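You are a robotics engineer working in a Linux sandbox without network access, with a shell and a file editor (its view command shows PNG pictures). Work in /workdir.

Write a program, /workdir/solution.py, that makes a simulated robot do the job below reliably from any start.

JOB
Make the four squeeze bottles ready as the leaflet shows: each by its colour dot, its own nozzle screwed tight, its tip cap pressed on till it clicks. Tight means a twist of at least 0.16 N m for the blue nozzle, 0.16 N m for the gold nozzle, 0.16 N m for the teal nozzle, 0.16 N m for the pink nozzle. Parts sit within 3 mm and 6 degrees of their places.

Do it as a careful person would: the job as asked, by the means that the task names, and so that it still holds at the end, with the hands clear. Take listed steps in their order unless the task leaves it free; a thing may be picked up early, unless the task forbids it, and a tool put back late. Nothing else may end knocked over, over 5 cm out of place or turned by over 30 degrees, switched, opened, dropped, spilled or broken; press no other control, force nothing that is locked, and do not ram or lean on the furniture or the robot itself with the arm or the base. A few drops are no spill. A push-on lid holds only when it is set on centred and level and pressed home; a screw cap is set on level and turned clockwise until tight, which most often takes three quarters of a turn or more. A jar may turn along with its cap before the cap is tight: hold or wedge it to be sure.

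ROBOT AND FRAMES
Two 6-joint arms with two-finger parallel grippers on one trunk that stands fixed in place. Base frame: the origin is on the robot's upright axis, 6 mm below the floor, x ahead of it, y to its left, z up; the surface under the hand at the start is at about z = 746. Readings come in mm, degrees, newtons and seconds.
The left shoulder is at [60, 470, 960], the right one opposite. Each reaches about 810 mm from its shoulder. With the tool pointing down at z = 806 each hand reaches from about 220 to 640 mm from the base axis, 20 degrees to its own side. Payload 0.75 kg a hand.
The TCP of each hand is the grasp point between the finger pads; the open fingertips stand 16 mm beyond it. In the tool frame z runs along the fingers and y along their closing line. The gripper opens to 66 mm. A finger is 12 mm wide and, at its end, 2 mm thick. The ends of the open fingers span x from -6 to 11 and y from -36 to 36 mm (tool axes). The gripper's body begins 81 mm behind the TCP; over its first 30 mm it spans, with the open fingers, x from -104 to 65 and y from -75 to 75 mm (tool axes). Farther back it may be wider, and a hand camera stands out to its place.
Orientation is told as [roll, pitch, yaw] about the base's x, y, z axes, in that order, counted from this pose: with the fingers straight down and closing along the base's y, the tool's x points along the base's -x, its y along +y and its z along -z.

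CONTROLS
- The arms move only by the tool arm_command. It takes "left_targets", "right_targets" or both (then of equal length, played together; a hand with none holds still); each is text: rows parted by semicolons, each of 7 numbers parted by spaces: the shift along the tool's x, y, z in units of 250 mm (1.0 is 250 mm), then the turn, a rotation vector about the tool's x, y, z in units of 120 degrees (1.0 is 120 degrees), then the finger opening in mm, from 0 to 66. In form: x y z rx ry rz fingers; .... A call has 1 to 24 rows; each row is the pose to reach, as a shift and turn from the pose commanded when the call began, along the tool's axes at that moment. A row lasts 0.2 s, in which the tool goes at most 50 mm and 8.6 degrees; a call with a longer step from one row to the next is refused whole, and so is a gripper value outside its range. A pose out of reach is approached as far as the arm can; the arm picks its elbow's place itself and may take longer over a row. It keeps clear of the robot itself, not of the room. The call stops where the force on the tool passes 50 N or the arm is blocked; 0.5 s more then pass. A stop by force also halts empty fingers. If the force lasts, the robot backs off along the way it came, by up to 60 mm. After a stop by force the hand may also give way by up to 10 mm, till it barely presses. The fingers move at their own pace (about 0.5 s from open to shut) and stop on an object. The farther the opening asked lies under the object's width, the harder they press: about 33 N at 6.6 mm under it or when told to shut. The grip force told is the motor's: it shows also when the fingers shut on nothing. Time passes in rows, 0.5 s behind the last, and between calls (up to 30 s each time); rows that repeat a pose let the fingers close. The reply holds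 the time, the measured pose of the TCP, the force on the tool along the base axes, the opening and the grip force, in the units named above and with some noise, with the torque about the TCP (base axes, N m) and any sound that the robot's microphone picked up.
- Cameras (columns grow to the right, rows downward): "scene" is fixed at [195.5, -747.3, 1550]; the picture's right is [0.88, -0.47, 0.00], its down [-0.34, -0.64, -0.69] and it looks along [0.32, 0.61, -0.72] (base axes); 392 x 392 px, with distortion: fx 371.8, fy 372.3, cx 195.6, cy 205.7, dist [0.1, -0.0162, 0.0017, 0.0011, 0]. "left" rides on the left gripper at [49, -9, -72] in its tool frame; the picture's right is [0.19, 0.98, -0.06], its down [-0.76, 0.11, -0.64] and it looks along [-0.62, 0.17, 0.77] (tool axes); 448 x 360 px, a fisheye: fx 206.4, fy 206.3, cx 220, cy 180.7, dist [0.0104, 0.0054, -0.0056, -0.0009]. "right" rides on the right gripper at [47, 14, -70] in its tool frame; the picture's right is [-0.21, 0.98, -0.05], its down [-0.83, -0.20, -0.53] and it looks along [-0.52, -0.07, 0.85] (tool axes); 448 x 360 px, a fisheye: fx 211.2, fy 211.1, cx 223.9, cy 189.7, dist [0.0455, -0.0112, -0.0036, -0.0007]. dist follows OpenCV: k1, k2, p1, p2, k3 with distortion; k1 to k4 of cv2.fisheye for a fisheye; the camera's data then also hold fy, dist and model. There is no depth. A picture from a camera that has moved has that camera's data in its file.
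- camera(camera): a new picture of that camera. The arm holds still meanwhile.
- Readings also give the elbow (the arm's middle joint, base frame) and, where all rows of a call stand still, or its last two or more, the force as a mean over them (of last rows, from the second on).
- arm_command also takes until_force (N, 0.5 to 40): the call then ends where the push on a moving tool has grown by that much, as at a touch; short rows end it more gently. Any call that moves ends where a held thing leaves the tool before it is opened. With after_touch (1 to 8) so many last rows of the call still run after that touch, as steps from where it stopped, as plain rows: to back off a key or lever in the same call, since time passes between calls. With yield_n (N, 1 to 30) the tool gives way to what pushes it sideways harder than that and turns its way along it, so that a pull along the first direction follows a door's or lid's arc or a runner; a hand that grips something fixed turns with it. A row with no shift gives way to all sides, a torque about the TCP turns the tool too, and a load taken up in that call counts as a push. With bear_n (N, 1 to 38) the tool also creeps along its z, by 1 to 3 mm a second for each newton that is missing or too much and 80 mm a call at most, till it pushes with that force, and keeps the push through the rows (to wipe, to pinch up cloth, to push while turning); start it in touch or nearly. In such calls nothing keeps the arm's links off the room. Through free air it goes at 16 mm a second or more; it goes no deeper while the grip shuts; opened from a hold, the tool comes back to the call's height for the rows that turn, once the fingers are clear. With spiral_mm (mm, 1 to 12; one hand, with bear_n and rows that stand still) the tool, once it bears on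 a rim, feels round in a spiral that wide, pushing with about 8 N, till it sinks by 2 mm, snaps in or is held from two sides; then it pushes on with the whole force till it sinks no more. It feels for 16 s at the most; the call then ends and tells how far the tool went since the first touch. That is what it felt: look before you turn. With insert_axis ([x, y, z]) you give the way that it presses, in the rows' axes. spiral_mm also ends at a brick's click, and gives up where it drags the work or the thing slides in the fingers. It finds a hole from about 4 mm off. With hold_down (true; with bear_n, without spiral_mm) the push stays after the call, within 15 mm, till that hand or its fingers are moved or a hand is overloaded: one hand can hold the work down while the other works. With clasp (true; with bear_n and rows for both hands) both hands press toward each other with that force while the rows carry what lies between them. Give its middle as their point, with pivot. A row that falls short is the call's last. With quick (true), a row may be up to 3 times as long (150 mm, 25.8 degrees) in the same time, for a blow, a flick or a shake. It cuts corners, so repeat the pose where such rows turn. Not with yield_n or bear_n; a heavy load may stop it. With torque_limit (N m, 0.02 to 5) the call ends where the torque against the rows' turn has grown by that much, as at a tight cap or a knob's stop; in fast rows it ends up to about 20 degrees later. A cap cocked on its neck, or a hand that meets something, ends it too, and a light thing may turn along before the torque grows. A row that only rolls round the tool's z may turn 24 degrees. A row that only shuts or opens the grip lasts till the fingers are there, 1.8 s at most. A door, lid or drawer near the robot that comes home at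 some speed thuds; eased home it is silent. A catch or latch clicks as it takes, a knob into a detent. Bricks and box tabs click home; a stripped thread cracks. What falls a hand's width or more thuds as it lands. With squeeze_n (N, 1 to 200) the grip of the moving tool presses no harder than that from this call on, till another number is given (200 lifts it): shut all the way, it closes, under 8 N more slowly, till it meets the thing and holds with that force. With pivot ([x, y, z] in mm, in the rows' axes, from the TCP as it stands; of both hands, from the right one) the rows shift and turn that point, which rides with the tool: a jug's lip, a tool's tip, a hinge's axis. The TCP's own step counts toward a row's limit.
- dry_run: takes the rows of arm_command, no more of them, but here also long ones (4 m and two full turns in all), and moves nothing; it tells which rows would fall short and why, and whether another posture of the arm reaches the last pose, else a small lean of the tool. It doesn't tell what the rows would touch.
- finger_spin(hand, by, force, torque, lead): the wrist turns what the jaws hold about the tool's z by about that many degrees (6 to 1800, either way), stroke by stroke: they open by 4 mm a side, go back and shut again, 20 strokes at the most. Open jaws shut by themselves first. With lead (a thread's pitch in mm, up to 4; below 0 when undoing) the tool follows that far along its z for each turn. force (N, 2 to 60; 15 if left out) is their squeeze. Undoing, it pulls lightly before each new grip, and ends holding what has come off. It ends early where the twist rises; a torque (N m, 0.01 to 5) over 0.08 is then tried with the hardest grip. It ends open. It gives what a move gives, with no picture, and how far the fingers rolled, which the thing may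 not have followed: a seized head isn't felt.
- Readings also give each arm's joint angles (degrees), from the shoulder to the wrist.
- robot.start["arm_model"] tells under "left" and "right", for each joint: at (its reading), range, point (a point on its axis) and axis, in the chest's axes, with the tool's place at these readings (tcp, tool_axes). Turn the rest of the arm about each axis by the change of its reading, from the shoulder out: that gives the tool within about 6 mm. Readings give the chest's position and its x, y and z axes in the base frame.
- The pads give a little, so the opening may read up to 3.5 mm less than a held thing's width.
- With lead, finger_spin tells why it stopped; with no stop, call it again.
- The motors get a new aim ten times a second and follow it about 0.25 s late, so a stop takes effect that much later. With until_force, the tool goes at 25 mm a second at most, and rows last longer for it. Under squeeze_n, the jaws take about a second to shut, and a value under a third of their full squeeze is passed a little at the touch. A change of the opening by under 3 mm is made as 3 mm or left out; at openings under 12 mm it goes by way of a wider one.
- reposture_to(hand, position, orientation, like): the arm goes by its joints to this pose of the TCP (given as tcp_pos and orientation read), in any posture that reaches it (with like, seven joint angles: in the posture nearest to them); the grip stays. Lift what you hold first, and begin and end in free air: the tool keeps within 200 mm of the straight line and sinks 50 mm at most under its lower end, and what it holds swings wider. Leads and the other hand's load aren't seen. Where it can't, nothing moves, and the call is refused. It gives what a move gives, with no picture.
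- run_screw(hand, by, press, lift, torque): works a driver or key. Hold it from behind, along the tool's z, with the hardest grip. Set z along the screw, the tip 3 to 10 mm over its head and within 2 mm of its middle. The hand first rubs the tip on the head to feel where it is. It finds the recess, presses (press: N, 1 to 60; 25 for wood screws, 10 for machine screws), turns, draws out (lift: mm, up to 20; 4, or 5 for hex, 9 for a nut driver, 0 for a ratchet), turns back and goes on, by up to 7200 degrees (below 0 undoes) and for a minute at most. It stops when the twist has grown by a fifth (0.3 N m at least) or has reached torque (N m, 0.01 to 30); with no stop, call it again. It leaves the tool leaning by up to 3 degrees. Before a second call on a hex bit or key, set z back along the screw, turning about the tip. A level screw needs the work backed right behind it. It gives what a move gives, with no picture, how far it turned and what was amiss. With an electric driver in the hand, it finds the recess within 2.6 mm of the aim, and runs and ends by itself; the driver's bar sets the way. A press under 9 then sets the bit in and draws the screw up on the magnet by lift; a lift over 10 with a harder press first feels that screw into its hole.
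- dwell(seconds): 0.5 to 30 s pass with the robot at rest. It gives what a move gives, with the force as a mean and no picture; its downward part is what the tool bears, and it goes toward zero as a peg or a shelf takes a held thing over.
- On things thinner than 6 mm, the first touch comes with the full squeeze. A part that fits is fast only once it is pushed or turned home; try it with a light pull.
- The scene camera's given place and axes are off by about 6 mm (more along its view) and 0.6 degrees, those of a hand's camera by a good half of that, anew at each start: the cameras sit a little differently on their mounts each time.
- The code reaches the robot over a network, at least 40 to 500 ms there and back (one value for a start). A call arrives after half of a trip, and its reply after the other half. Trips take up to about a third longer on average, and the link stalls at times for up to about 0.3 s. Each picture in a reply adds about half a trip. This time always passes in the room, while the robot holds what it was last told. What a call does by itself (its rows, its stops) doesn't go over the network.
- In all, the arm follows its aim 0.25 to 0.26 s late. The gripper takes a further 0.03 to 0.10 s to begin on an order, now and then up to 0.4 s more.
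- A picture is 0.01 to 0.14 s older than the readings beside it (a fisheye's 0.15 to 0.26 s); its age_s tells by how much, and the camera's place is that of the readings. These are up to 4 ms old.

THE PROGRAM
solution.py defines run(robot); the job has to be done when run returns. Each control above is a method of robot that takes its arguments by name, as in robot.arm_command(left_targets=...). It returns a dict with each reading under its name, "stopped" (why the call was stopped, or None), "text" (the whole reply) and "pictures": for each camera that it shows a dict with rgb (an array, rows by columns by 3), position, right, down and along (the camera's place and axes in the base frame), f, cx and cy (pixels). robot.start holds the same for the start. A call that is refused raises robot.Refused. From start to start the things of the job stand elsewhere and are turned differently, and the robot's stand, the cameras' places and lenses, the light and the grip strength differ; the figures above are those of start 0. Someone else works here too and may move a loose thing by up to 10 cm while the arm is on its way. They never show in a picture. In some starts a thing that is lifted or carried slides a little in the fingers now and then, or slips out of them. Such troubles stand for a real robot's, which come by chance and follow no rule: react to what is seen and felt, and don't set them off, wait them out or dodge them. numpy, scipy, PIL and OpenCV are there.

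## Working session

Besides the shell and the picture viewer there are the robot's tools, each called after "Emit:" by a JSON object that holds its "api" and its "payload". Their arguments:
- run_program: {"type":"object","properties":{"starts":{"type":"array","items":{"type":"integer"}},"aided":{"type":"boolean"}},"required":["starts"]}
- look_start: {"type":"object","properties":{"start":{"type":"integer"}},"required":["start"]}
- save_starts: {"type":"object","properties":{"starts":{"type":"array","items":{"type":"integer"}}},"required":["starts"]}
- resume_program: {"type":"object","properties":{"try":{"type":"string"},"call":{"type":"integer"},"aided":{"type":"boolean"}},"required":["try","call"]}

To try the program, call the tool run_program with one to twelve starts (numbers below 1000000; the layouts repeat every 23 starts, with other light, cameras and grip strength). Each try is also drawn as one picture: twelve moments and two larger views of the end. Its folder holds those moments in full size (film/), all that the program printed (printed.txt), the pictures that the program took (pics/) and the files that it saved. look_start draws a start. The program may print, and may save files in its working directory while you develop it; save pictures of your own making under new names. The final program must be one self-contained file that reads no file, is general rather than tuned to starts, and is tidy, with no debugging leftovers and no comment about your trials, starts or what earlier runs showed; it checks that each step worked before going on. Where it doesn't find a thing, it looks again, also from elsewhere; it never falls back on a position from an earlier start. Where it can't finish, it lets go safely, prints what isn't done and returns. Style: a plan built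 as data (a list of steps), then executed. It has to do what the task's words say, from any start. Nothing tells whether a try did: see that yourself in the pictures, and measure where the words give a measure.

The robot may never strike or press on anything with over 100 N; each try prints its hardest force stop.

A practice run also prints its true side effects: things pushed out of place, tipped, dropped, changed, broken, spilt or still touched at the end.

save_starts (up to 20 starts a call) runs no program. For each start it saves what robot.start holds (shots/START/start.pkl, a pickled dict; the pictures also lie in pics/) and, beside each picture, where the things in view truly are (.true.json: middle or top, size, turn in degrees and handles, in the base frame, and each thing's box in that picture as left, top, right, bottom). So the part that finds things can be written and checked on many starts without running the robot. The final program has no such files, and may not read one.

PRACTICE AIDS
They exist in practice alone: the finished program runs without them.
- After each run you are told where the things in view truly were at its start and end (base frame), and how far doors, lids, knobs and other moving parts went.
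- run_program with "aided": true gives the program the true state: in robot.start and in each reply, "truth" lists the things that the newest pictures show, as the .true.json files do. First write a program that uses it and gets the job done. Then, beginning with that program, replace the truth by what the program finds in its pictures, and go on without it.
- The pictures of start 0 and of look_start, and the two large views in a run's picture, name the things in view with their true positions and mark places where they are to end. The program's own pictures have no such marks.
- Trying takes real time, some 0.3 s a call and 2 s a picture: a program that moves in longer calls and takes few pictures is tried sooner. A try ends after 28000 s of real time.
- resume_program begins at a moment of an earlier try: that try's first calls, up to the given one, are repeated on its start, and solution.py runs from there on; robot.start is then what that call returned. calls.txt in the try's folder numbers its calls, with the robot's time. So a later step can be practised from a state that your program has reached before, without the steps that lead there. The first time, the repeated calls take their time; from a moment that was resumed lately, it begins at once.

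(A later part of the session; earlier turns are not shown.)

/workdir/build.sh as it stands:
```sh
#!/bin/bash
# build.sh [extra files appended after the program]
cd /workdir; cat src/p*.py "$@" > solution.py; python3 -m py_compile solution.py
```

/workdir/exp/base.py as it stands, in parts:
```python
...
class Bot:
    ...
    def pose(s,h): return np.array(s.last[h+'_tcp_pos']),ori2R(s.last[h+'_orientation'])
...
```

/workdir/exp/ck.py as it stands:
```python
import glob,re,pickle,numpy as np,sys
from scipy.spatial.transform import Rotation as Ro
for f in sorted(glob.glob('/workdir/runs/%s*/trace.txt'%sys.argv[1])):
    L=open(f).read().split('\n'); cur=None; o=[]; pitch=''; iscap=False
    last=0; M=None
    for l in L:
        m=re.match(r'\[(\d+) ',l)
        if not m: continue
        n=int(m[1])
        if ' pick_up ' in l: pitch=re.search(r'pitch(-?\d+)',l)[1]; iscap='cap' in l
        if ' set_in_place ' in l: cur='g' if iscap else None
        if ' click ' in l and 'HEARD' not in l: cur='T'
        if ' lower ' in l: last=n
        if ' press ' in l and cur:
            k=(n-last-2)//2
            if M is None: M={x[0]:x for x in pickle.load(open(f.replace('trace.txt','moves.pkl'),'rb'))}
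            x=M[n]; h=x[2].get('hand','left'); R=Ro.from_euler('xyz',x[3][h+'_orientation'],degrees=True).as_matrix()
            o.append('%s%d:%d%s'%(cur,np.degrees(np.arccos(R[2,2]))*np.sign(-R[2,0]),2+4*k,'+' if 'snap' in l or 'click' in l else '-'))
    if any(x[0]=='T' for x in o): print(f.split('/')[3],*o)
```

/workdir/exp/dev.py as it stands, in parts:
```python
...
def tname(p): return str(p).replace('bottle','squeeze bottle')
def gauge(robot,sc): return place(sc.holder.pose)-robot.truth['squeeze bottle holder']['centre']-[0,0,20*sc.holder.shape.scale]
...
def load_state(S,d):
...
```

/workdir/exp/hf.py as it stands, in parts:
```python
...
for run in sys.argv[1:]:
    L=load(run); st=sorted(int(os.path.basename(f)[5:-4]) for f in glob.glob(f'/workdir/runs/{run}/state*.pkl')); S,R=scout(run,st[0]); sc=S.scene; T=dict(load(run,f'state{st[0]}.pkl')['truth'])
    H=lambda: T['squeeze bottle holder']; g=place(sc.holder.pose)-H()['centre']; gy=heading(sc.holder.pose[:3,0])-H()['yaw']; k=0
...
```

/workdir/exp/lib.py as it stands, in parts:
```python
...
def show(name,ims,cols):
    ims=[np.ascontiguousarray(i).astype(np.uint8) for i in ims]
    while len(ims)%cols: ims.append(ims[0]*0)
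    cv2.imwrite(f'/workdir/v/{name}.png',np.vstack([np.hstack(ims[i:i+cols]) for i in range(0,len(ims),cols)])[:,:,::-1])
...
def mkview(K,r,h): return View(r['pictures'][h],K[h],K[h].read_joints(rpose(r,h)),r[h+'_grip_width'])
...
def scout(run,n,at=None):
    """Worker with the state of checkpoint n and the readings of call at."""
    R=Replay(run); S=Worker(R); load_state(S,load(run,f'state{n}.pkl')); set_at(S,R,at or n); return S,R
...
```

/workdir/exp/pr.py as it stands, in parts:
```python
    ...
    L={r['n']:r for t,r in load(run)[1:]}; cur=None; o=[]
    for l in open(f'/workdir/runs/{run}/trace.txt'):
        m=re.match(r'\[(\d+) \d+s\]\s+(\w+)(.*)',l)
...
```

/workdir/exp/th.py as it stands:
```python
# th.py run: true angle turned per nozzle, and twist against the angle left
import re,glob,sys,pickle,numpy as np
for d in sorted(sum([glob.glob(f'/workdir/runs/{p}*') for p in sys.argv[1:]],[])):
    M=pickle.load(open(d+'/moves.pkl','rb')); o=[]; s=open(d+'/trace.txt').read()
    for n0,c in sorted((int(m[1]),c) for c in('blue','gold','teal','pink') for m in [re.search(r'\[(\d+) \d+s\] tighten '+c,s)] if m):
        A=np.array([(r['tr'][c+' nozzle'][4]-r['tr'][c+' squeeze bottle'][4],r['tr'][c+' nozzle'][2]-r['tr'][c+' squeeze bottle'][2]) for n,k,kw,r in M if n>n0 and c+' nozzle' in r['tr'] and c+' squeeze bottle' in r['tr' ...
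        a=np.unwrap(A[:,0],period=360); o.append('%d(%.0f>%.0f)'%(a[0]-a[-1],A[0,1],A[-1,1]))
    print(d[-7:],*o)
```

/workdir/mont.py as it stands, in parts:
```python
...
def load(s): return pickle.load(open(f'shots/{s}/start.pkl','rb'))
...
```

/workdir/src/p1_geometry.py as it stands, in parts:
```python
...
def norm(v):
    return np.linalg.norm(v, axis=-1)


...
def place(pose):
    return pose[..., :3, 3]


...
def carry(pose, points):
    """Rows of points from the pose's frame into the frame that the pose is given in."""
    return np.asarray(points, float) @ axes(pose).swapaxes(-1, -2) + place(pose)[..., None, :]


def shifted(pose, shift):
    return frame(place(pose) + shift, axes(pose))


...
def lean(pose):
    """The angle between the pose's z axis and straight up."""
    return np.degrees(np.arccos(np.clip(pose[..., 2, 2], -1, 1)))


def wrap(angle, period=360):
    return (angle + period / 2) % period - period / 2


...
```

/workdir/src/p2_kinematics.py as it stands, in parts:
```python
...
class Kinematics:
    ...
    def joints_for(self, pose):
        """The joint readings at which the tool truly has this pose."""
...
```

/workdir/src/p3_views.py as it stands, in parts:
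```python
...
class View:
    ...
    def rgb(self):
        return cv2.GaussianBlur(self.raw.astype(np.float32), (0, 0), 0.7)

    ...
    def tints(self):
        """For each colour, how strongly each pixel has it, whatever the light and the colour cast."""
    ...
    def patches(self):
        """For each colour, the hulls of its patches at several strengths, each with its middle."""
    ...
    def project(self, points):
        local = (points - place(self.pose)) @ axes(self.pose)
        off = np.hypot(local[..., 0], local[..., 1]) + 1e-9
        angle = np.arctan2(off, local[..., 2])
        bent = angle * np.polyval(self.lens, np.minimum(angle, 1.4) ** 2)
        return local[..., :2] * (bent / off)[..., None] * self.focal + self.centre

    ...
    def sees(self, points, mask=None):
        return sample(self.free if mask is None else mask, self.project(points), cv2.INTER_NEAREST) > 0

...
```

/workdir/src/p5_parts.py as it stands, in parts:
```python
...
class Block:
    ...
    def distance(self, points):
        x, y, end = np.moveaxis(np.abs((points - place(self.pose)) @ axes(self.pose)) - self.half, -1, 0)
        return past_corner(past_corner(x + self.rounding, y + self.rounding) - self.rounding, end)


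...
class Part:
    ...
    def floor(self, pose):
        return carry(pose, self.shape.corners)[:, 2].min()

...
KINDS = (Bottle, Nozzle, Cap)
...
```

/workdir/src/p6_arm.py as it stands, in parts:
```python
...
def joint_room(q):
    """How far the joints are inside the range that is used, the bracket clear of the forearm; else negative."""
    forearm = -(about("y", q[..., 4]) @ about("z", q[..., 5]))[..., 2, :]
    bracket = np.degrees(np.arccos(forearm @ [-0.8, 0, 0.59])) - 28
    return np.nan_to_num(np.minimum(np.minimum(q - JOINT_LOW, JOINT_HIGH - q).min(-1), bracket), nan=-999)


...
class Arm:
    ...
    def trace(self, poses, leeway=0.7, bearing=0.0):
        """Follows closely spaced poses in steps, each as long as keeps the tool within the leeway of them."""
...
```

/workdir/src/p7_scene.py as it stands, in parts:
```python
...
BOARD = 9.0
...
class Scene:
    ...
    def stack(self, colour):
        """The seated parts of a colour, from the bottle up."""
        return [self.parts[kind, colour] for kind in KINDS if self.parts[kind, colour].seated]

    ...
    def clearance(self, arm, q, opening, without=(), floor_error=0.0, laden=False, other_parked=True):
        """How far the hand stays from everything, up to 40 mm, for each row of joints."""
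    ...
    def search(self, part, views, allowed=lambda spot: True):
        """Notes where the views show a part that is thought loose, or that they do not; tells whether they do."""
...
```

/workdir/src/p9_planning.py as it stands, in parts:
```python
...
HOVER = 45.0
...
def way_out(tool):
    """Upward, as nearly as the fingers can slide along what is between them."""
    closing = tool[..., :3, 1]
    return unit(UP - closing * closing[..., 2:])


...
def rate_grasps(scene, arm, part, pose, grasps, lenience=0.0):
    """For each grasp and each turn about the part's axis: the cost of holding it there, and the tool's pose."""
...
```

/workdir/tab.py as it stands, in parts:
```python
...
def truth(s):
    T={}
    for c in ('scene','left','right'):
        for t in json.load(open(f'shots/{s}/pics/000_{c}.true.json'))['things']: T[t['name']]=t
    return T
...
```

```bash
cd /workdir && ./build.sh && python3 exp/ck.py 068 && cat > exp/po.py <<'E'
import glob,re,pickle,numpy as np,sys
for f in sorted(glob.glob('/workdir/runs/%s*/trace.txt'%sys.argv[1])):
    T=open(f).read(); M={x[0]:x for x in pickle.load(open(f.replace('trace.txt','moves.pkl'),'rb'))}; o=[]
    for m in re.finditer(r'\[(\d+) \d+s\] pry_off (\w) (\w+) tip cap(.*?)\[(\d+) \d+s\] +pry_off ->',T,re.S):
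        a,b=int(m[1]),int(m[5]); P=np.array([M[n][3]['tr'][m[3]+' tip cap'][:3] for n in range(a,b) if n in M and m[3]+' tip cap' in M[n][3]['tr']])
        h='left' if m[2]=='L' else 'right'; J=np.array([M[n][3][h+'_joint angles'] for n in range(a,b) if n in M and h+'_joint angles' in M[n][3]])
        o.append('%s|lift%d|j%d'%(','.join(re.findall(r'fit_stack q0(\S+)/',m[4])),np.ptp(P[:,2]),np.ptp(J,axis=0).max()))
    print(f.split('/')[3][-3:],*o)
E
python3 exp/po.py 068; cd exp; head -5 hm.py; python3 hm.py 068_start301 | tail -5;  python3 hm.py 068_start305 | tail -8; python3 th.py 068 | tail -13
```

```text
068_start300 T-32:6+ T20:22+ T-4:18+ T-4:10+
068_start301 T-29:18+ T-32:18+ T-19:26+ T10:14+
068_start302 T51:14+ T-40:18+ T-21:18+ T-11:22+
068_start303 T47:14+ T-27:10+ T-17:6+ T-7:6+
068_start304 T-30:2+ T-18:6+ T7:10+ T2:6+
068_start305 T50:22+ T-30:18+ T-20:18+ T0:22+
068_start306 T-31:26+ T20:38+ T2:34+ T-2:26+
068_start307 T-18:10+ T-18:10+ T-18:14+ T-9:14+
068_start308 T-40:6+ T40:10+ T-39:6+ T-39:6+
068_start309 T-29:26+ T-19:30+ T-8:34+ T0:26+
068_start310 T-41:18+ T-31:54+ T-21:26+ T-11:22+
068_start311 T-41:10+ T-30:10+ T-19:18+ T-9:14+
300 .78|lift0|j40 .81|lift1|j31 .72|lift1|j26 .79|lift0|j27
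301 .69|lift0|j38 .75|lift0|j39 .72|lift0|j35 .80|lift0|j28
302 .52|lift0|j37 .74|lift0|j44 .66|lift0|j35 .69|lift0|j32
303 .77|lift0|j38 .70|lift0|j37 .74|lift0|j35 .81|lift0|j32
304 .72|lift0|j40 .74|lift0|j35 .59|lift0|j44 .72|lift0|j25
305 .80|lift0|j23 .74|lift0|j39 .68|lift1|j37 .77|lift0|j30
306 .69|lift0|j41 .83|lift0|j32 .74|lift0|j37 .73|lift0|j28
307 .75|lift0|j34 .63|lift0|j35 .72|lift0|j33 .66|lift0|j33
308 .73|lift0|j40 .80|lift0|j35 .74|lift0|j43 .75|lift0|j42
309 .65|lift0|j43 .69|lift0|j37 .80|lift0|j31 .69|lift0|j34
310 .68|lift0|j43 .72|lift1|j38 .66|lift1|j35 .63|lift0|j32
311 .76|lift0|j38 .71|lift1|j38 .68|lift0|j34 .69|lift1|j32
# hm.py run: when the holder and boards moved
import pickle,sys,numpy as np,re,glob
for d in sorted(glob.glob(f'/workdir/runs/{sys.argv[1]}*' if len(sys.argv[1])==3 else f'/workdir/runs/{sys.argv[1]}')):
  acts=[(int(m[1]),m[2]) for l in open(d+'/trace.txt') for m in [re.match(r'\[(\d+) \d+s\] ((?:mount|tighten|set_in_place|put_down|pick_up|click|recover)\b.{0,14})',l)] if m]; last={}; out=[]
  for n,k,kw,r in pickle.load(open(d+'/moves.pkl','rb')):
tart301 259 squ 69mm 1° (pick_up R te); 260 squ 15mm 0° (pick_up R te)
tart305 1100 squ 3mm 1° (tighten pink); 1139 squ 5mm -4° (tighten pink); 1142 squ 3mm -1° (tighten pink); 1427 squ 3mm -2° (tighten teal); 1582 squ 3mm -2° (tighten teal)
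tart300 615(58>53) 615(58>53) 615(58>53) 614(58>53)
tart301 674(62>57) 673(62>57) 674(62>57) 673(62>57)
tart302 608(62>57) 608(62>57) 608(62>57) 609(62>57)
tart303 689(63>57) 688(63>57) 688(63>57) 688(63>57)
tart304 723(63>57) 723(63>57) 725(63>57) 724(63>57)
tart305 766(61>55) 767(61>55) 767(61>55) 765(61>55)
tart306 870(61>54) 871(61>54) 871(61>54) 873(61>54)
tart307 681(61>55) 681(61>55) 680(61>55) 681(61>55)
tart308 749(63>57) 749(63>57) 747(63>57) 749(63>57)
tart309 622(59>54) 624(59>54) 622(59>54) 624(59>54)
tart310 601(59>55) 601(59>55) 601(59>55) 601(59>55)
tart311 680(60>55) 680(60>55) 681(60>55) 682(60>55)
```

```bash
cd /workdir && python3 - <<'E'
import pickle
for m in pickle.load(open('runs/068_start301/moves.pkl','rb')):
    if 256<=m[0]<=262: r=m[3]; print(m[0],m[1],r['t'],r.get('right_tcp_pos'),r.get('left_tcp_pos'),r['tr'].get('squeeze bottle holder'))
E
grep -v " fit " runs/068_start301/trace.txt | sed -n 2,24p | cut -c1-110; echo; grep -v " fit " runs/068_start309/trace.txt | grep -n -E "mount .*nozzle|inspect|Setback|pick_up.*nozzle" | sed -n 6,34p | cut -c1-100; echo; grep -v " fit " runs/068_start302/trace.txt | grep -A9 "mount pink tip" | cut -c1-110 | head -16; grep -o "survey.*" runs/068_start302/trace.txt | cut -c1-400
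```

```text
256 arm_command 382.4 [329.7, -469.9, 1019.2] [331.3, 469.2, 1021.7] (471.0, -66.0, 752.0, 0, 88.0)
257 dwell 383.5 [329.7, -469.9, 1019.2] [331.3, 469.2, 1021.5] (471.0, -66.0, 752.0, 0, 88.0)
258 reposture_to 384.3 [329.7, -469.9, 1019.1] [331.3, 469.2, 1021.5] (471.0, -66.0, 752.0, 0, 88.0)
259 arm_command 388.4 [383.9, -11.3, 804.8] [331.3, 469.2, 1021.4] (540.0, -66.0, 752.0, 0, 89.0)
260 dwell 389.5 [383.6, -10.7, 803.6] [331.3, 469.2, 1021.4] (555.0, -66.0, 752.0, 0, 89.0)
262 reposture_to 390.6 [395.3, -11.8, 768.7] [331.3, 469.2, 1021.4] (555.0, -66.0, 752.0, 0, 89.0)
[237 300s] mount teal bottle
[251 327s]    inspect ->  [-2  0  1] l90/90
[251 328s] pick_up R teal bottle pitch65/w22 [392  -7 761] t28
[268 346s]    close_on ->  w-1.3 [ 0.5  0.4  0.5 -0.1 -0.  -0.2]
[271 349s]    check_grip ->  ('[82 -1  4] l90/87', array([48.2,  0.4, 34.1]))
[271 349s] set_in_place R [452 -33 841] t65
[279 363s]    check_grip ->  ('[82  0  1] l0/1', array([49.7,  0.8, 35.1]))
[295 377s]    lower -> -1.39 [-0.5 -0.4 -1.4 -0.   0.4 -0.1]
[298 380s]    press ->  
[313 392s] find_holder
[337 415s]    review -> 0 ('NONE', False, 0, False)
Setback: the teal bottle has not stayed in its place
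[337 415s] recover
[337 415s] find_holder
[353 431s] mount teal bottle
[361 440s] find_holder
[385 465s]    review -> 0 ('NONE', False, 0, False)
[385 465s] find teal bottle 
[413 494s]    inspect ->  [-1 -2  2] l0/0
[413 495s] pick_up R teal bottle pitch40/w39 [461 -33 803] t39
[431 511s]    close_on ->  w-0.8 [-0.  -0.3 -0.3 -0.   0.   0.1]
[434 515s]    check_grip ->  ('[ 0 -2  1] l1/0', array([17.4,  0.2, 22.5]))
[434 515s] set_in_place R [545 -29 811] t40

43:[744 834s] mount pink nozzle
44:[767 860s]    inspect ->  [ 0  0 -3] l114/113
45:[767 863s] pick_up R pink nozzle pitch-90/w28 [ 616 -210  764] t23
51:[816 918s]    inspect ->  [-1 -2  0] l114/114
52:[816 921s] pick_up L pink nozzle pitch-100/w28 [315  -2 759] t13
58:[866 984s]    inspect ->  [-2 -1 -1] l114/114
59:[866 984s] pick_up L pink nozzle pitch80/w28 [369 241 756] t33
86:[1121 1284s] mount teal nozzle
87:[1136 1302s]    inspect ->  [ 0  3 -4] l90/90
88:Setback: there is no way to handle the teal nozzle
91:[1157 1343s] mount teal nozzle
92:[1172 1362s]    inspect ->  [ 2  2 -4] l90/90
93:Setback: there is no way to handle the teal nozzle
96:[1193 1403s] mount teal nozzle
97:[1208 1421s]    inspect ->  [ 2  1 -4] l90/90
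98:Setback: there is no way to handle the teal nozzle
101:[1229 1464s] mount gold nozzle
103:[1278 1522s]    inspect ->  [ 1  0 -3] l90/90
104:[1278 1522s] pick_up R gold nozzle pitch70/w28 [ 544 -127  761] t22
127:[1471 1783s] mount blue nozzle
128:[1486 1802s]    inspect ->  [ 1  1 -4] l114/114
129:[1486 1807s] pick_up R blue nozzle pitch-180/w15 [ 677 -268  776] t30
135:[1533 1863s]    inspect ->  [ 1  0 -3] l114/114
136:[1533 1863s] pick_up R blue nozzle pitch80/w28 [ 363 -237  753] t33
163:[1754 2142s] mount teal nozzle
164:[1769 2159s]    inspect ->  [ 2  2 -4] l90/90
165:Setback: there is no way to handle the teal nozzle
168:[1790 2203s] mount teal nozzle
169:[1805 2222s]    inspect ->  [ 2  2 -4] l90/90

[2117 2533s] mount pink tip cap
[2131 2549s] find pink tip cap 
[2275 2686s] find pink tip cap 
Setback: the pink tip cap is not to be seen
[2402 2797s] recover
[2402 2797s] find_holder
[2425 2823s] mount pink tip cap
[2442 2843s]    review -> 0 ('NONE', False, 0, False)
[2442 2843s] find pink tip cap 
[2527 2923s]    inspect ->  [3 0 0] l0/0
[2527 2924s] pick_up R pink tip cap pitch50/w12 [ 405 -366  774] t50
[2539 2933s]    close_on ->  w-0.4 [-0.1 -0.2  0.5 -0.1 -0.1 -0.3]
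[2542 2937s]    check_grip ->  ('[2 0 0] l0/0', array([ 2. ,  0.1, 12.7]))
[2542 2937s] set_in_place R [623   0 892] t50
[2552 2957s]    check_grip ->  ('[ 0  0 -1] l0/0', array([ 2.4,  0.2, 13. ]))
[2566 2975s]    lower -> 1.54 [ 0.1  0.2  1.5  0.1 -0.1  0. ]
survey ->  (('blue', 'gold', 'teal', 'pink'), ['[ 0 -1  1] l0/0', '[ 1 -1  0] l0/0', '[-1  0  1] l0/0', '[-1  0  0] l0/0', '[ 1  1 -1] l90/90', '[ 2  1 -1] l90/90', '[ 0  0 -1] l90/90', '[ 4  2 -2] l0/0', '[156 -91 -11] l68/0', '[1 0 1] l90/90', '[1 1 1] l90/90', '[ 2  0 -1] l90/90'])
```

```bash
cd /workdir/exp && cat it.py se.py | cut -c1-260; grep -v " fit " ../runs/068_start309/trace.txt | sed -n 172,180p | cut -c1-110; grep "^COLOURS" ../solution.py; ls -la ../runs/068_start302/log.pkl
```

```text
exec(open('/workdir/exp/lib.py').read())
run,n,name=sys.argv[1],int(sys.argv[2]),sys.argv[3]; S,R=scout(run,n); sc=S.scene; p=[p for p in sc.parts.values() if str(p)==name][0]; t=time.time()
I=Itinerary(sc,p); a,g,T=I.how_to_take(); print(I.lenience,a.side,[x is g for x in p.grasps].index(True),g.width,a.kinematics.joints_for(T),lean(T),T[2,1]); a.grip=g.grip; a.load=p; ok,T=I.where_to(a,g.width); print(ok,place(T),lean(T),lean(T@g.grip),time.time
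# se.py run state "part" a-b : search with the pictures of those calls
exec(open('/workdir/exp/lib.py').read())
run,n,name=sys.argv[1],int(sys.argv[2]),sys.argv[3]; a,b=map(int,sys.argv[4].split('-')); S,R=scout(run,n); sc=S.scene; p=[p for p in sc.parts.values() if str(p)==name][0]
K={x.side:x.kinematics for x in S.arms}; L=[r for t,r in load(run)[1:] if a<=r['n']<=b]; V=[mkview(K,r,list(r['pictures'])[0]) for r in L]
for r in L: R.truth.update({t['name']:t for t in r['truth']})
fl=Scene.fit_loose
def f2(s,p,v,g): f=fl(s,p,v,g); print(place(g[0]).round(),f and ('%.2f'%f.quality,terr(R,sc,p,f.pose))); return f
Scene.fit_loose=f2
print(len(V),sc.search(p,V),terr(R,sc,p),p.seated)
if p.pose is not None and not p.seated: I=Itinerary(sc,p); a,g,T=I.how_to_take(); print(I.lenience,a.side,[x is g for x in p.grasps].index(True),g.width,lean(T),T[2,1])
[1805 2237s] find_holder
[1826 2267s] mount teal nozzle
[1841 2285s]    inspect ->  [ 2  2 -3] l90/90
[1841 2289s] pick_up R teal nozzle pitch130/w28 [ 669 -209  760] t40
[1851 2301s]    close_on ->  w-1.5 [-0.6  0.1 -1.2 -0.1  0.   0. ]
[1854 2304s]    check_grip ->  ('[ 2  1 -3] l90/90', array([ 0.3, -0.1,  7.7]))
[1854 2305s] put_down R [319   0 754] t39
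[1860 2316s]    check_grip ->  ('[1 0 0] l90/90', array([0.3, 0. , 7.8]))
[1868 2324s]    lower -> 0.833 [-0.5 -0.3  0.8 -0.  -0.1  0. ]
COLOURS = ("pink", "teal", "gold", "blue")
-rw-r--r-- 1 agent agent 163269447 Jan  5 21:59 ../runs/068_start302/log.pkl
```

```bash
cd /workdir/exp && cat lib.py | cut -c1-240; cat > n309.py <<'E'
exec(open('/workdir/exp/lib.py').read())
S,R=scout('068_start309',1790); sc=S.scene; p=sc.parts[Nozzle,'teal']; a=S.arms[1]
print(place(p.pose),p.pose[:3,2],sc.leaflet.distance(place(p.pose)),sc.table)
for len_ in (0,2,4.5,7):
    c,T=rate_grasps(sc,a,p,p.pose,p.grasps,len_); print(len_,[(i,int(x)) for i,x in enumerate(c.min(1)) if x<np.inf])
o=[]
for i,g in enumerate(p.grasps):
    t=T[i][lean(T[i])>93]
    if not len(t): continue
    q,ab=a.kinematics.joints_for(np.stack([t,shifted(t,HOVER*way_out(t))])); s=np.minimum(joint_room(q),joint_room(ab)); ok=s>-12
    if ok.any():
        r=sc.clearance(a,q[ok],g.opening,[p],wrap(p.floor(p.pose)-sc.table,BOARD)); k=np.argmax(np.minimum(s[ok]+2,r+3)); o.append((min(s[ok][k]+2,r[k]+3),i,g.width,s[ok][k],r[k],180-lean(t[ok][k]),t[ok][k][2,1],q[ok][k].round(),ab[ok][k].round()))
for x in sorted(o,key=lambda x:-x[0])[:8]: print(np.array(x[:7]),*x[7:])
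print(a.stops)
E
python3 n309.py; python3 se.py 068_start302 2117 "pink tip cap" 2131-2275 | tail -14;  python3 se.py 068_start302 2117 "pink tip cap" 2275-2402 | tail -14
```

```text
import glob,pickle,sys,time,os
for _f in sorted(glob.glob('/workdir/src/p*.py')): exec(compile(open(_f).read(),_f,'exec'))
np.set_printoptions(precision=2,suppress=True,linewidth=200)
def load(run,name='log.pkl'): return pickle.load(open(f'/workdir/runs/{run}/{name}','rb'))
def show(name,ims,cols):
    ims=[np.ascontiguousarray(i).astype(np.uint8) for i in ims]
    while len(ims)%cols: ims.append(ims[0]*0)
    cv2.imwrite(f'/workdir/v/{name}.png',np.vstack([np.hstack(ims[i:i+cols]) for i in range(0,len(ims),cols)])[:,:,::-1])
def truths(L):
    T={}
    for tag,r in L:
        for t in r.get('truth') or []: T.setdefault(t['name'],t)
    return T
def rpose(r,h): return frame(r[h+'_tcp_pos'],Rotation.from_euler('xyz',r[h+'_orientation'],degrees=True).as_matrix()@about('y',180))
def kins(r): return {h:Kinematics([60,470 if h=='left' else -470,959.9],inverse(rpose(r,h))@camera_pose(r['pictures'][h])) for h in HANDS}
def mkview(K,r,h): return View(r['pictures'][h],K[h],K[h].read_joints(rpose(r,h)),r[h+'_grip_width'])
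def calib(L,verbose=False):
    K=kins(L[0][1]); C=Calibration(list(K.values()))
    for tag,r in L:
        if tag in('view','survey'):
            h=list(r['pictures'])[0]; v=mkview(K,r,h); f=search_holder(v,C.shape,C.table+C.shape.height)
            if verbose: print(tag[0]+h[0],'-' if f is None else '%.2f/%d'%(f.quality,f.hits),end=' ')
            if f: C.add(v,f)
    return K,C

class End(BaseException): pass
class Replay:
    class Refused(Exception): pass
    def __init__(s,run,stop=1e9):
        L=load(run); s.start=L[0][1]; s.R={r['n']:('camera',r) for t,r in L[1:]}; s.R.update({n:(k,r) for n,k,kw,r in load(run,'moves.pkl')}); s.n=0; s.stop=stop; s.truth=truths(L)
    def __getattr__(s,k):
        if k.startswith('__'): raise AttributeError(k)
        def g(**kw):
            s.n+=1
            if s.n>s.stop or s.n not in s.R or s.R[s.n][0]!=k: raise End(s.n,k)
            return s.R[s.n][1]
        return g
exec(open('/workdir/exp/dev.py').read())
def scout(run,n,at=None):
    """Worker with the state of checkpoint n and the readings of call at."""
    R=Replay(run); S=Worker(R); load_state(S,load(run,f'state{n}.pkl')); set_at(S,R,at or n); return S,R
def set_at(S,R,at):
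    st=dict(R.start)
    for k in sorted(R.R):
        if k<=at: st.update(R.R[k][1])
    for a in S.arms: a.reply=st
def rows_of(R,n,run):
    kw=[m[2] for m in load(run,'moves.pkl') if m[0]==n][0]; h='left' if 'left_targets' in kw else 'right'
    r=np.array([x.split() for x in kw[h+'_targets'].split(';')],float); return frame(250*r[:,:3],turn(120*r[:,3:6]))
[ 672.91 -206.66  752.31] [0.84 0.54 0.  ] 69.61352981320606 734.0905429810362
0 []
2 []
4.5 []
7 [(1, 11), (2, 13), (3, 16), (26, 12), (27, 11), (28, 13)]
[-0.38 28.   28.24  0.79 -3.38 50.    0.  ] [ 20.  56.  74.  83.  13. -91.] [ 20.  50.  75.  61.  14. -68.]
[-0.59  3.   28.24 -1.98 -3.59 20.    0.  ] [ 22.  70.  31.   5.  63. 168.] [ 22.  66.  30.   5.  68. 169.]
[-0.7   1.   28.24 10.67 -3.7  40.    0.  ] [ 20.  57.  66.  24.  23. 149.] [ 20.  51.  67.  20.  27. 154.]
[-0.77 27.   28.24 11.12 -3.77 40.    0.  ] [ 20.  57.  65.  23.  23. -30.] [ 20.  52.  66.  19.  27. -26.]
[-0.79  2.   28.24  3.7  -3.79 30.    0.  ] [ 21.  61.  53.  10.  40. 163.] [ 21.  56.  54.   9.  45. 164.]
[-0.84 26.   28.24  6.92 -3.84 30.    0.  ] [ 21.  61.  52.  10.  41. -17.] [ 21.  56.  52.   9.  46. -15.]
[-2.26 25.   28.24 -4.26 -3.63 20.    0.  ] [ 22.  72.  27.   5.  65. -12.] [ 22.  68.  26.   4.  70. -11.]
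[ -9.86   0.    28.24   0.76 -12.86  50.     0.  ] [20. 56. 74. 87. 13. 86.] [ 20.  50.  76.  64.  14. 109.]
(array([-120. ,  -70. ,   20. , -174.5,    2. , -174.5]), array([174.5,  69.5, 177.5, 174.5, 125.5, 174.5]))
[ 539. -172.  792.] None
[ 498. -161.  792.] ('0.34', '[ 90 218  26] l90/0')
[ 508. -129.  792.] None
[633.   3. 887.] None
[ 493. -158.  791.] ('0.30', '[ 86 221  30] l159/0')
34 False NONE False
[ 494. -146.  792.] ('0.40', '[ 88 226  25] l89/0')
[ 511. -133.  792.] ('0.34', '[105 244  29] l21/0')
[ 510. -181.  792.] ('0.20', '[105 205  26] l93/0')
[633.   3. 887.] None
[ 491. -151.  790.] ('0.42', '[ 88 226  25] l89/0')
[ 508. -132.  794.] ('0.34', '[106 243  29] l26/0')
31 False NONE False
```

```bash
cd /workdir/exp && cat > n302.py <<'E'
exec(open('/workdir/exp/lib.py').read())
run='068_start302'; S,R=scout(run,2117); sc=S.scene; p=sc.parts[Cap,'pink']
K={x.side:x.kinematics for x in S.arms}; ims=[]
for t,r in load(run)[1:]:
    if not (r['n']<240 or 2131<=r['n']<=2527): continue
    v=mkview(K,r,list(r['pictures'])[0]); spot=np.array([410,-376,765.])+gauge(R,sc); px=v.project(spot[None])[0]
    if 10<px[0]<438 and 10<px[1]<350 and (spot-place(v.pose))@v.pose[:3,2]>0:
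        near=[(round(cv2.contourArea(h)),) for h,m in v.patches['pink'] if norm(m-px)<12]
        print(r['n'],px.round(),round(norm(spot-place(v.pose))),v.sees(spot[None]),r['right_grip_width'],near)
        if 2131<=r['n']<=2275: im=v.raw.copy(); cv2.circle(im,tuple(px.astype(int).tolist()),14,(0,255,0),1); ims.append(im)
show('n302',ims[:6],3)
E
python3 n302.py; grep -n -A16 "def patches" ../src/p3_views.py
```

```text
7 [32. 40.] 754 [False] 66.0 []
11 [37. 34.] 696 [False] 66.0 []
15 [34. 31.] 644 [False] 66.0 []
19 [36. 20.] 589 [False] 66.0 []
49 [ 73. 272.] 641 [False] 66.0 []
65 [ 75. 105.] 431 [ True] 66.0 []
69 [ 63. 169.] 511 [False] 66.0 []
73 [142. 250.] 498 [ True] 66.0 []
98 [382.  46.] 345 [ True] 66.0 [(32,), (14,)]
118 [230. 148.] 305 [ True] 66.0 [(30,)]
122 [75. 81.] 352 [ True] 66.0 [(16,)]
156 [ 44. 212.] 340 [False] 66.0 []
170 [412. 100.] 459 [ True] 66.0 []
174 [292. 240.] 333 [ True] 66.0 [(16,)]
180 [10. 20.] 263 [False] 66.0 []
193 [70. 75.] 487 [ True] 66.0 []
197 [61. 94.] 475 [ True] 66.0 []
201 [156.  79.] 611 [ True] 66.0 []
205 [97. 55.] 555 [ True] 66.0 []
211 [423.  13.] 446 [False] 66.0 []
221 [35. 25.] 462 [False] 66.0 []
227 [403.  69.] 459 [ True] 66.0 []
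2135 [343. 123.] 317 [False] 43.6 []
2139 [272. 202.] 207 [ True] 43.6 [(70,), (28,)]
2149 [64. 44.] 236 [ True] 43.6 [(86,), (39,)]
2153 [386.  52.] 346 [ True] 43.6 [(32,)]
2173 [224. 141.] 303 [ True] 43.6 [(26,)]
2177 [73. 61.] 352 [ True] 43.6 [(20,)]
2232 [ 75. 260.] 645 [False] 43.6 []
2248 [80. 97.] 441 [ True] 43.6 []
2252 [ 69. 157.] 516 [False] 43.6 []
2256 [144. 239.] 505 [ True] 43.6 []
2263 [ 50. 129.] 309 [ True] 43.6 [(16,)]
2275 [ 45. 124.] 310 [ True] 43.6 []
2279 [90. 98.] 385 [ True] 43.6 []
2289 [181. 172.] 394 [False] 43.6 []
2293 [183. 275.] 190 [False] 43.6 []
2299 [388.  55.] 344 [ True] 43.6 [(32,), (12,)]
2319 [225. 140.] 299 [ True] 43.6 [(30,)]
2323 [71. 62.] 351 [ True] 43.6 [(20,)]
2378 [ 74. 260.] 645 [False] 43.6 []
2394 [80. 95.] 439 [ True] 43.6 []
2398 [ 68. 157.] 517 [False] 43.6 []
2402 [145. 238.] 507 [ True] 43.6 []
2415 [146. 207.] 455 [False] 43.6 []
2442 [301. 111.] 585 [ True] 43.6 []
2446 [282. 104.] 696 [ True] 43.6 [(14,)]
2458 [131. 230.] 576 [False] 43.6 []
2488 [ 75. 260.] 646 [False] 43.6 []
2504 [83. 92.] 439 [ True] 43.6 []
2508 [ 69. 157.] 520 [False] 43.6 []
2512 [145. 239.] 509 [ True] 43.6 []
2519 [238.  47.] 117 [ True] 43.6 [(418,), (210,)]
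2523 [238.  40.] 108 [ True] 43.6 []
2527 [244.  44.] 110 [ True] 43.6 []
86:    def patches(self):
87-        """For each colour, the hulls of its patches at several strengths, each with its middle."""
88-        patches = {colour: [] for colour in COLOURS}
89-        for colour, found in patches.items():
90-            for level in (0.3, 0.45, 0.6, 0.72) if colour == "gold" else (0.12, 0.3):
91-                mask = cv2.morphologyEx((self.tints[colour] > level) * self.free, cv2.MORPH_CLOSE, np.ones((3, 3)))
92-                for contour in cv2.findContours(mask, cv2.RETR_EXTERNAL, cv2.CHAIN_APPROX_SIMPLE)[0]:
93-                    hull = cv2.convexHull(contour).astype(np.float32)
94-                    moments = cv2.moments(hull)
95-                    if moments["m00"] > 12:
96-                        found.append((hull, np.array([moments["m10"], moments["m01"]]) / moments["m00"]))
97-        return patches
98-
99-    def project(self, points):
100-        local = (points - place(self.pose)) @ axes(self.pose)
101-        off = np.hypot(local[..., 0], local[..., 1]) + 1e-9
102-        angle = np.arctan2(off, local[..., 2])
```

View /workdir/v/n302.png

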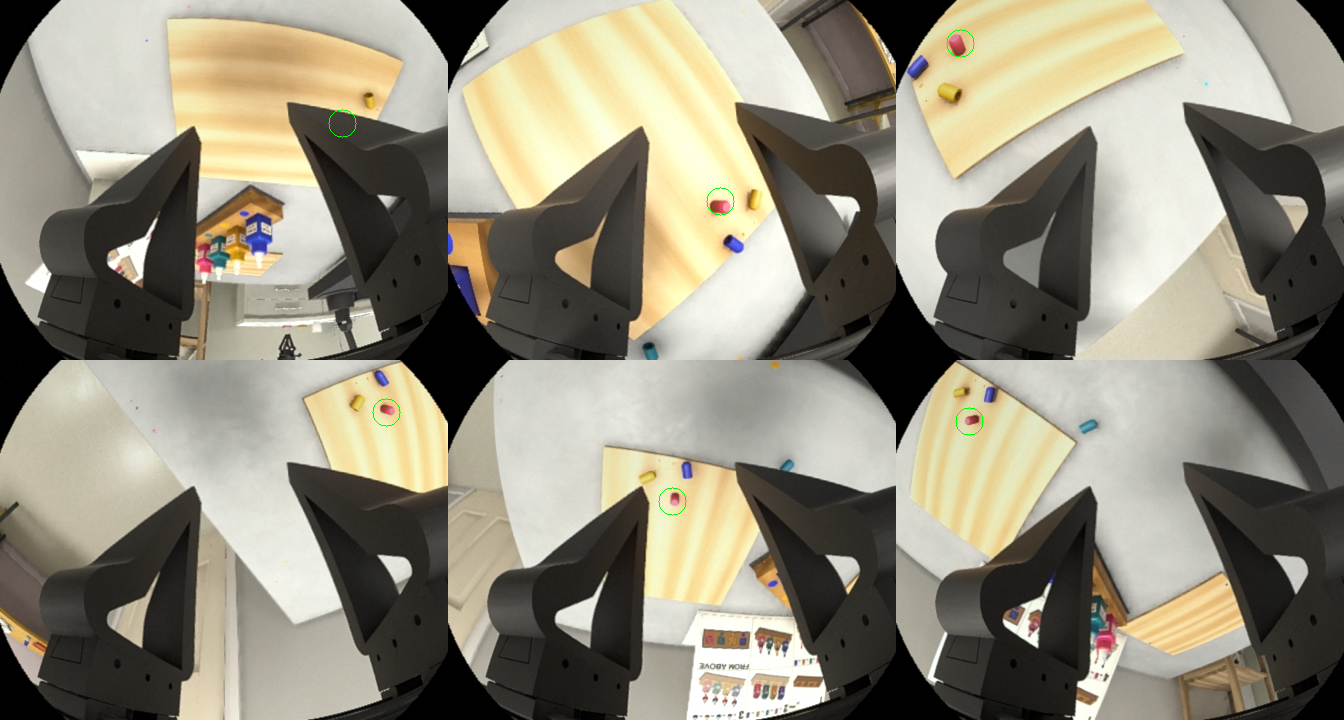

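```bash
cd /workdir/exp; sed -n 20,85p ../src/p3_views.py; cat > n302b.py <<'E'
exec(open('/workdir/exp/lib.py').read())
run='068_start302'; S,R=scout(run,2117); sc=S.scene
K={x.side:x.kinematics for x in S.arms}
for t,r in load(run)[1:]:
    if r['n'] not in(2139,2173,2519): continue
    v=mkview(K,r,list(r['pictures'])[0]); spot=np.array([410,-376,765.])+gauge(R,sc); px=v.project(spot[None])[0]
    h,m=min(v.patches['pink'],key=lambda x:norm(x[1]-px)); x,y=m.round().astype(int)
    print(r['n'],v.raw[y,x],v.rgb[y,x]); print((100*v.tints['pink'][y,x-11:x+12]).astype(int)); print((100*v.tints['pink'][y-9:y+10,x]).astype(int))
    if r['n']==2139: print(v.raw[y-8:y+9,x].T)
E
python3 n302b.py
```

```text
def sample(image, pixels, smooth=cv2.INTER_LINEAR):
    pixels = np.asarray(pixels, np.float32)
    if not pixels.size:
        return np.zeros(pixels.shape[:-1] + image.shape[2:], image.dtype)
    flat = pixels.ndim == 2
    values = cv2.remap(image, pixels[None] if flat else pixels, None, smooth)
    return values[0] if flat else values


def fill(mask, pixels, value=1):
    """Paints the convex hull of the pixels."""
    hull = cv2.convexHull(np.clip(pixels, -4000, 4000).astype(np.float32))
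    cv2.fillConvexPoly(mask, np.round(hull * 16).astype(np.int32), value, shift=4)


class View:
    """A picture from a hand's fisheye camera, with the state of the hand when it was taken."""

    def __init__(self, picture, kinematics, joints, opening):
        self.kinematics, self.joints, self.opening = kinematics, joints, opening
        self.focal = np.array([picture["f"], picture["fy"]])
        self.centre = np.array([picture["cx"], picture["cy"]])
        self.lens = np.r_[np.asarray(picture["dist"], float)[::-1], 1]
        self.raw = np.asarray(picture["rgb"], np.uint8)
        self.locate()

    def locate(self):
        """Works out where the camera was, and which pixels the fingers and the lens leave free."""
        self.tool = self.kinematics.true_pose(self.joints)
        self.pose = self.tool @ self.kinematics.true_mount()
        hidden = np.zeros(self.raw.shape[:2], np.uint8)
        for side in (-1, 1):
            rings = self.project(carry(self.tool, finger_rings(self.opening, side, FINGER_LEVELS)))
            for pair in zip(rings, rings[1:]):
                fill(hidden, np.vstack(pair))
        rows, columns = np.indices(hidden.shape)
        off_axis = np.hypot(columns - self.centre[0], rows - self.centre[1])
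        radii = off_axis.astype(int).ravel()
        lit = np.bincount(radii, self.rgb.max(2).ravel() > 25) / np.maximum(np.bincount(radii), 1)
        hidden = hidden | (off_axis > np.flatnonzero(lit > 0.2).max() - 2)
        self.free = 1 - cv2.dilate(hidden, np.ones((5, 5)), borderType=cv2.BORDER_CONSTANT, borderValue=1)

    @property
    @lru_cache(maxsize=8)
    def rgb(self):
        return cv2.GaussianBlur(self.raw.astype(np.float32), (0, 0), 0.7)

    @property
    @lru_cache(maxsize=8)
    def tints(self):
        """For each colour, how strongly each pixel has it, whatever the light and the colour cast."""
        pixels = self.rgb[::4, ::4][self.free[::4, ::4] > 0]
        brightest = pixels.max(1)
        grey = pixels[(pixels.min(1) > 0.78 * brightest) & (brightest > 70) & (brightest < 245)]
        cast = np.median(grey / grey.mean(1, keepdims=True), 0) if len(grey) > 100 else 1
        r, g, b = cv2.split(self.rgb / np.float32(cast))
        top, low = np.maximum(np.maximum(r, g), b) + 12, np.minimum(np.minimum(r, g), b)
        tints = {"blue": np.min([b - r, b - g, 1.5 * b + r - 2.5 * g], 0) / top,
                 "teal": np.min([g - r, 1.15 * b - r, 2.5 * g - 1.5 * r - b], 0) / top,
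                 "pink": np.minimum(r - g, 3 * (b - g)) / top,
                 "gold": np.minimum(np.minimum(r, g) - b, 4 * g - 1.7 * r) / (g + 12),
                 "white": 0.5 * low / top + low / 300}
        return {name: np.maximum(tint, 0) for name, tint in tints.items()}

    @cached_property
2139 [255 153 178] [254.62 149.18 173.45]
[ 0  0  0  0  0  0  5 12 19 26 31 36 37 37 36 33 19  0  0  0  0  0  0]
[ 0  0  0  1 20 28 32 33 34 36 36 35 32 24  5  0  0  0  0]
[[255 243 223 233 250 255 255 255 255 255 255 255 236 209 226 255 255]
 [229 165 108 103 123 139 151 153 153 152 149 141 115  98 147 227 247]
 [184 141 107 117 143 161 173 176 178 177 173 163 132 100 123 180 188]]
2173 [237 152 174] [236.06 148.62 169.92]
[ 0  0  0  0  0  0  0  0  9 25 32 34 34 31 19  0  0  0  0  0  0  0  0]
[ 0  0  0  0  0 10 20 27 31 34 33 29 15  0  0  0  0  0  0]
2519 [196  77  95] [196.14  77.25  94.99]
[21 23 25 26 27 30 31 32 32 32 31 32 32 33 33 33 32 33 33 33 32 30 24]
[23 26 29 31 32 32 31 31 32 32 31 31 32 32 32 32 31 30 28]
```

```bash
cd /workdir/exp && nproc && free -g | head -2 && cat > pk.py <<'E'
import sys
src=open('/workdir/exp/lib.py').read().replace("open(_f).read()","open(_f).read().replace('np.minimum(r - g, 3 * (b - g))','np.minimum(r - g, 3 * (b - g) + KK[0] * (r - g))')")
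KK=[0]; exec(src); import re
run=sys.argv[1]; T=open(f'/workdir/runs/{run}/trace.txt').read(); states=sorted(int(f.split('state')[1][:-4]) for f in glob.glob(f'/workdir/runs/{run}/state*.pkl'))
S,R=scout(run,states[0]); sc=S.scene; L=load(run)[1:]; K={x.side:x.kinematics for x in S.arms}
Q=[]; fl=Scene.fit_loose
def f2(s,p,v,g): f=fl(s,p,v,g); Q.append(f); return f
Scene.fit_loose=f2
def views(a,b):
    for t,r in L:
        if r['n']<=b: R.truth.update({t['name']:t for t in r['truth']})
    return [mkview(K,r,list(r['pictures'])[0]) for t,r in L if a<=r['n']<=b]
def res(p):
    if p.pose is None: return 'NONE'
    t=R.truth[tname(p)]; e=norm(carry(p.pose,[[0,0,(p.foot+p.top)/2]])[0]-gauge(R,sc)-t['centre']); F=[f for f in Q if f]
    other=[f.quality for f in F if norm(place(f.pose)-place(p.pose))>30]
    return '%d/%d%s'%(100*max(f.quality for f in F),100*max(other+[0]),'' if e<7 and abs(lean(p.pose)-t['tilt'])<15 else '!e%dl%d'%(e,lean(p.pose)-t['tilt']))
for k in map(float,sys.argv[2:]):
    KK[0]=k; o=[]; load_state(S,load(run,f'state{states[0]}.pkl')); V=[v for v in views(0,states[0])]
    P=[sc.parts[c,'pink'] for c in KINDS]
    for p in P: p.pose=None
    for i,p in enumerate(2*P): Q.clear(); sc.search(p,V); i>2 and o.append(res(p))
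    o.append('|')
    for m in re.finditer(r'\[(\d+) \d+s\] pick_up \w (pink (?:bottle|nozzle|tip cap))',T):
        n=int(m[1]); load_state(S,load(run,f'state{max(s for s in states if s<n)}.pkl')); p=[p for p in sc.parts.values() if str(p)==m[2]][0]
        V=views(n-20,n)[-3:]; Q.clear(); sc.search(p,V); o.append(res(p))
    print(run[-3:],k,*o)
E
ls ../runs | grep ^068 | xargs -P 3 -I{} python3 pk.py {} 0 0.6 2>&1 | sort | cut -c1-150
```

```text
2
               total        used        free      shared  buff/cache   available
Mem:               3           0           3           0           0           3
300 0.0 78/0 74/0 80/0 | 77/0 79/0 86/0 88/0
300 0.6 81/0 74/0 80/0 | 77/0 79/0 86/0 87/0
301 0.0 75/0 83/0 78/0 | 77/0 79/0 85/0 84/31
301 0.6 77/0 82/0 76/0 | 80/0 81/0 86/0 92/0
302 0.0 75/0 67/0 52/0!e180l67 | 67/0 59/0!e68l0 66/0 47/20
302 0.6 79/0 76/0 94/48 | 72/0 62/0!e68l0 78/0 91/0
303 0.0 78/36 84/0 75/0 | 69/0 78/0 81/0 83/0 84/0 93/0
303 0.6 79/0 84/0 74/0 | 73/20 78/0 82/0 83/0 88/0 93/0
304 0.0 69/0 68/0 84/0 | 70/0 74/0 75/0 78/0
304 0.6 78/0 68/0 81/0 | 74/0 74/0 78/0 87/0
305 0.0 62/0 72/0 78/0 | 69/0 76/0 78/0 86/0
305 0.6 73/0 73/0 77/0 | 78/0 79/0 84/0 86/0
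306 0.0 70/0 84/20 74/0 | 69/0 77/0 75/0 89/0
306 0.6 74/0 84/0 72/0 | 75/0 81/0 86/0 89/0
307 0.0 77/0 78/24 72/0 | 79/0 66/0 81/0 60/0
307 0.6 82/0 79/24 75/0 | 80/0 81/0 82/0 89/0
308 0.0 72/0 84/0 76/0 | 66/0 82/0 83/0 81/0
308 0.6 77/0 85/0 79/0 | 70/0 86/0 84/0 84/0
309 0.0 77/0 80/0 85/0 | 69/0 73/0 83/0 76/0 83/0 90/0
309 0.6 80/0 82/0 88/0 | 73/0 75/0 83/0 78/27 89/0 90/0
310 0.0 50/0 70/0 83/0 | 45/0 81/0 86/0
310 0.6 72/0 75/0 83/0 | 60/0 85/0 87/0
311 0.0 74/21 75/0 76/0 | 69/20 62/0 79/0 87/0 84/0
311 0.6 76/0 75/0 77/0 | 73/20 69/0 81/0 86/0 91/0
```

```bash
cd /workdir; ls; ls src; wc -l src/*.py solution.py; cat build.sh; cat exp/ed.py; grep -n "pink" src/*.py; grep -n "BOARD" src/*.py
```

```text
__pycache__
build.sh
dev.sh
exp
mont.py
pics
runs
shots
solution.py
src
start0
tab.py
v
p1_geometry.py
p2_kinematics.py
p3_views.py
p4_holder.py
p5_parts.py
p6_arm.py
p7_scene.py
p8_looking.py
p9_planning.py
pa_work.py
pb_plan.py
   126 src/p1_geometry.py
    74 src/p2_kinematics.py
   213 src/p3_views.py
   132 src/p4_holder.py
   313 src/p5_parts.py
   239 src/p6_arm.py
   280 src/p7_scene.py
   217 src/p8_looking.py
   170 src/p9_planning.py
   272 src/pa_work.py
    72 src/pb_plan.py
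  2108 solution.py
  4216 total
#!/bin/bash
# build.sh [extra files appended after the program]
cd /workdir; cat src/p*.py "$@" > solution.py; python3 -m py_compile solution.py
def sub(f,a,b,c=1):
    import glob
    f=glob.glob('/workdir/src/'+f+'*')[0] if '/' not in f else f
    s=open(f).read(); assert a in s,(f,a); open(f,'w').write(s.replace(a,b,c))
def cut(f,a,b,new):
    import glob
    f=glob.glob('/workdir/src/'+f+'*')[0] if '/' not in f else f
    s=open(f).read(); i=s.index(a); j=s.index(b,i+1) if b else len(s); open(f,'w').write(s[:i]+new+s[j:])
src/p1_geometry.py:18:COLOURS = ("pink", "teal", "gold", "blue")
src/p3_views.py:80:                 "pink": np.minimum(r - g, 3 * (b - g)) / top,
src/p7_scene.py:5:BOARD = 9.0
src/p7_scene.py:134:        spots = grid(*[corner + MAP_CELL * np.arange(size) for corner, size in zip(MAP_CORNER, MAP_SIZE)], [self.table + BOARD])
src/p7_scene.py:147:        self.relief = BOARD * boards
src/p7_scene.py:240:        return (-12 < part.floor(pose) - self.table < (self.holder.shape.height if on_holder else BOARD) + 8
src/p7_scene.py:265:        on_table = leads(part, views, [view.without(alike + [block.cloud(5)]) for view in views], self.table + BOARD / 2,
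src/p9_planning.py:25:    floor_error = 0 if scene.holder_block().distance(place(pose) - height * UP) < part.top / 2 else wrap(height, BOARD)
```

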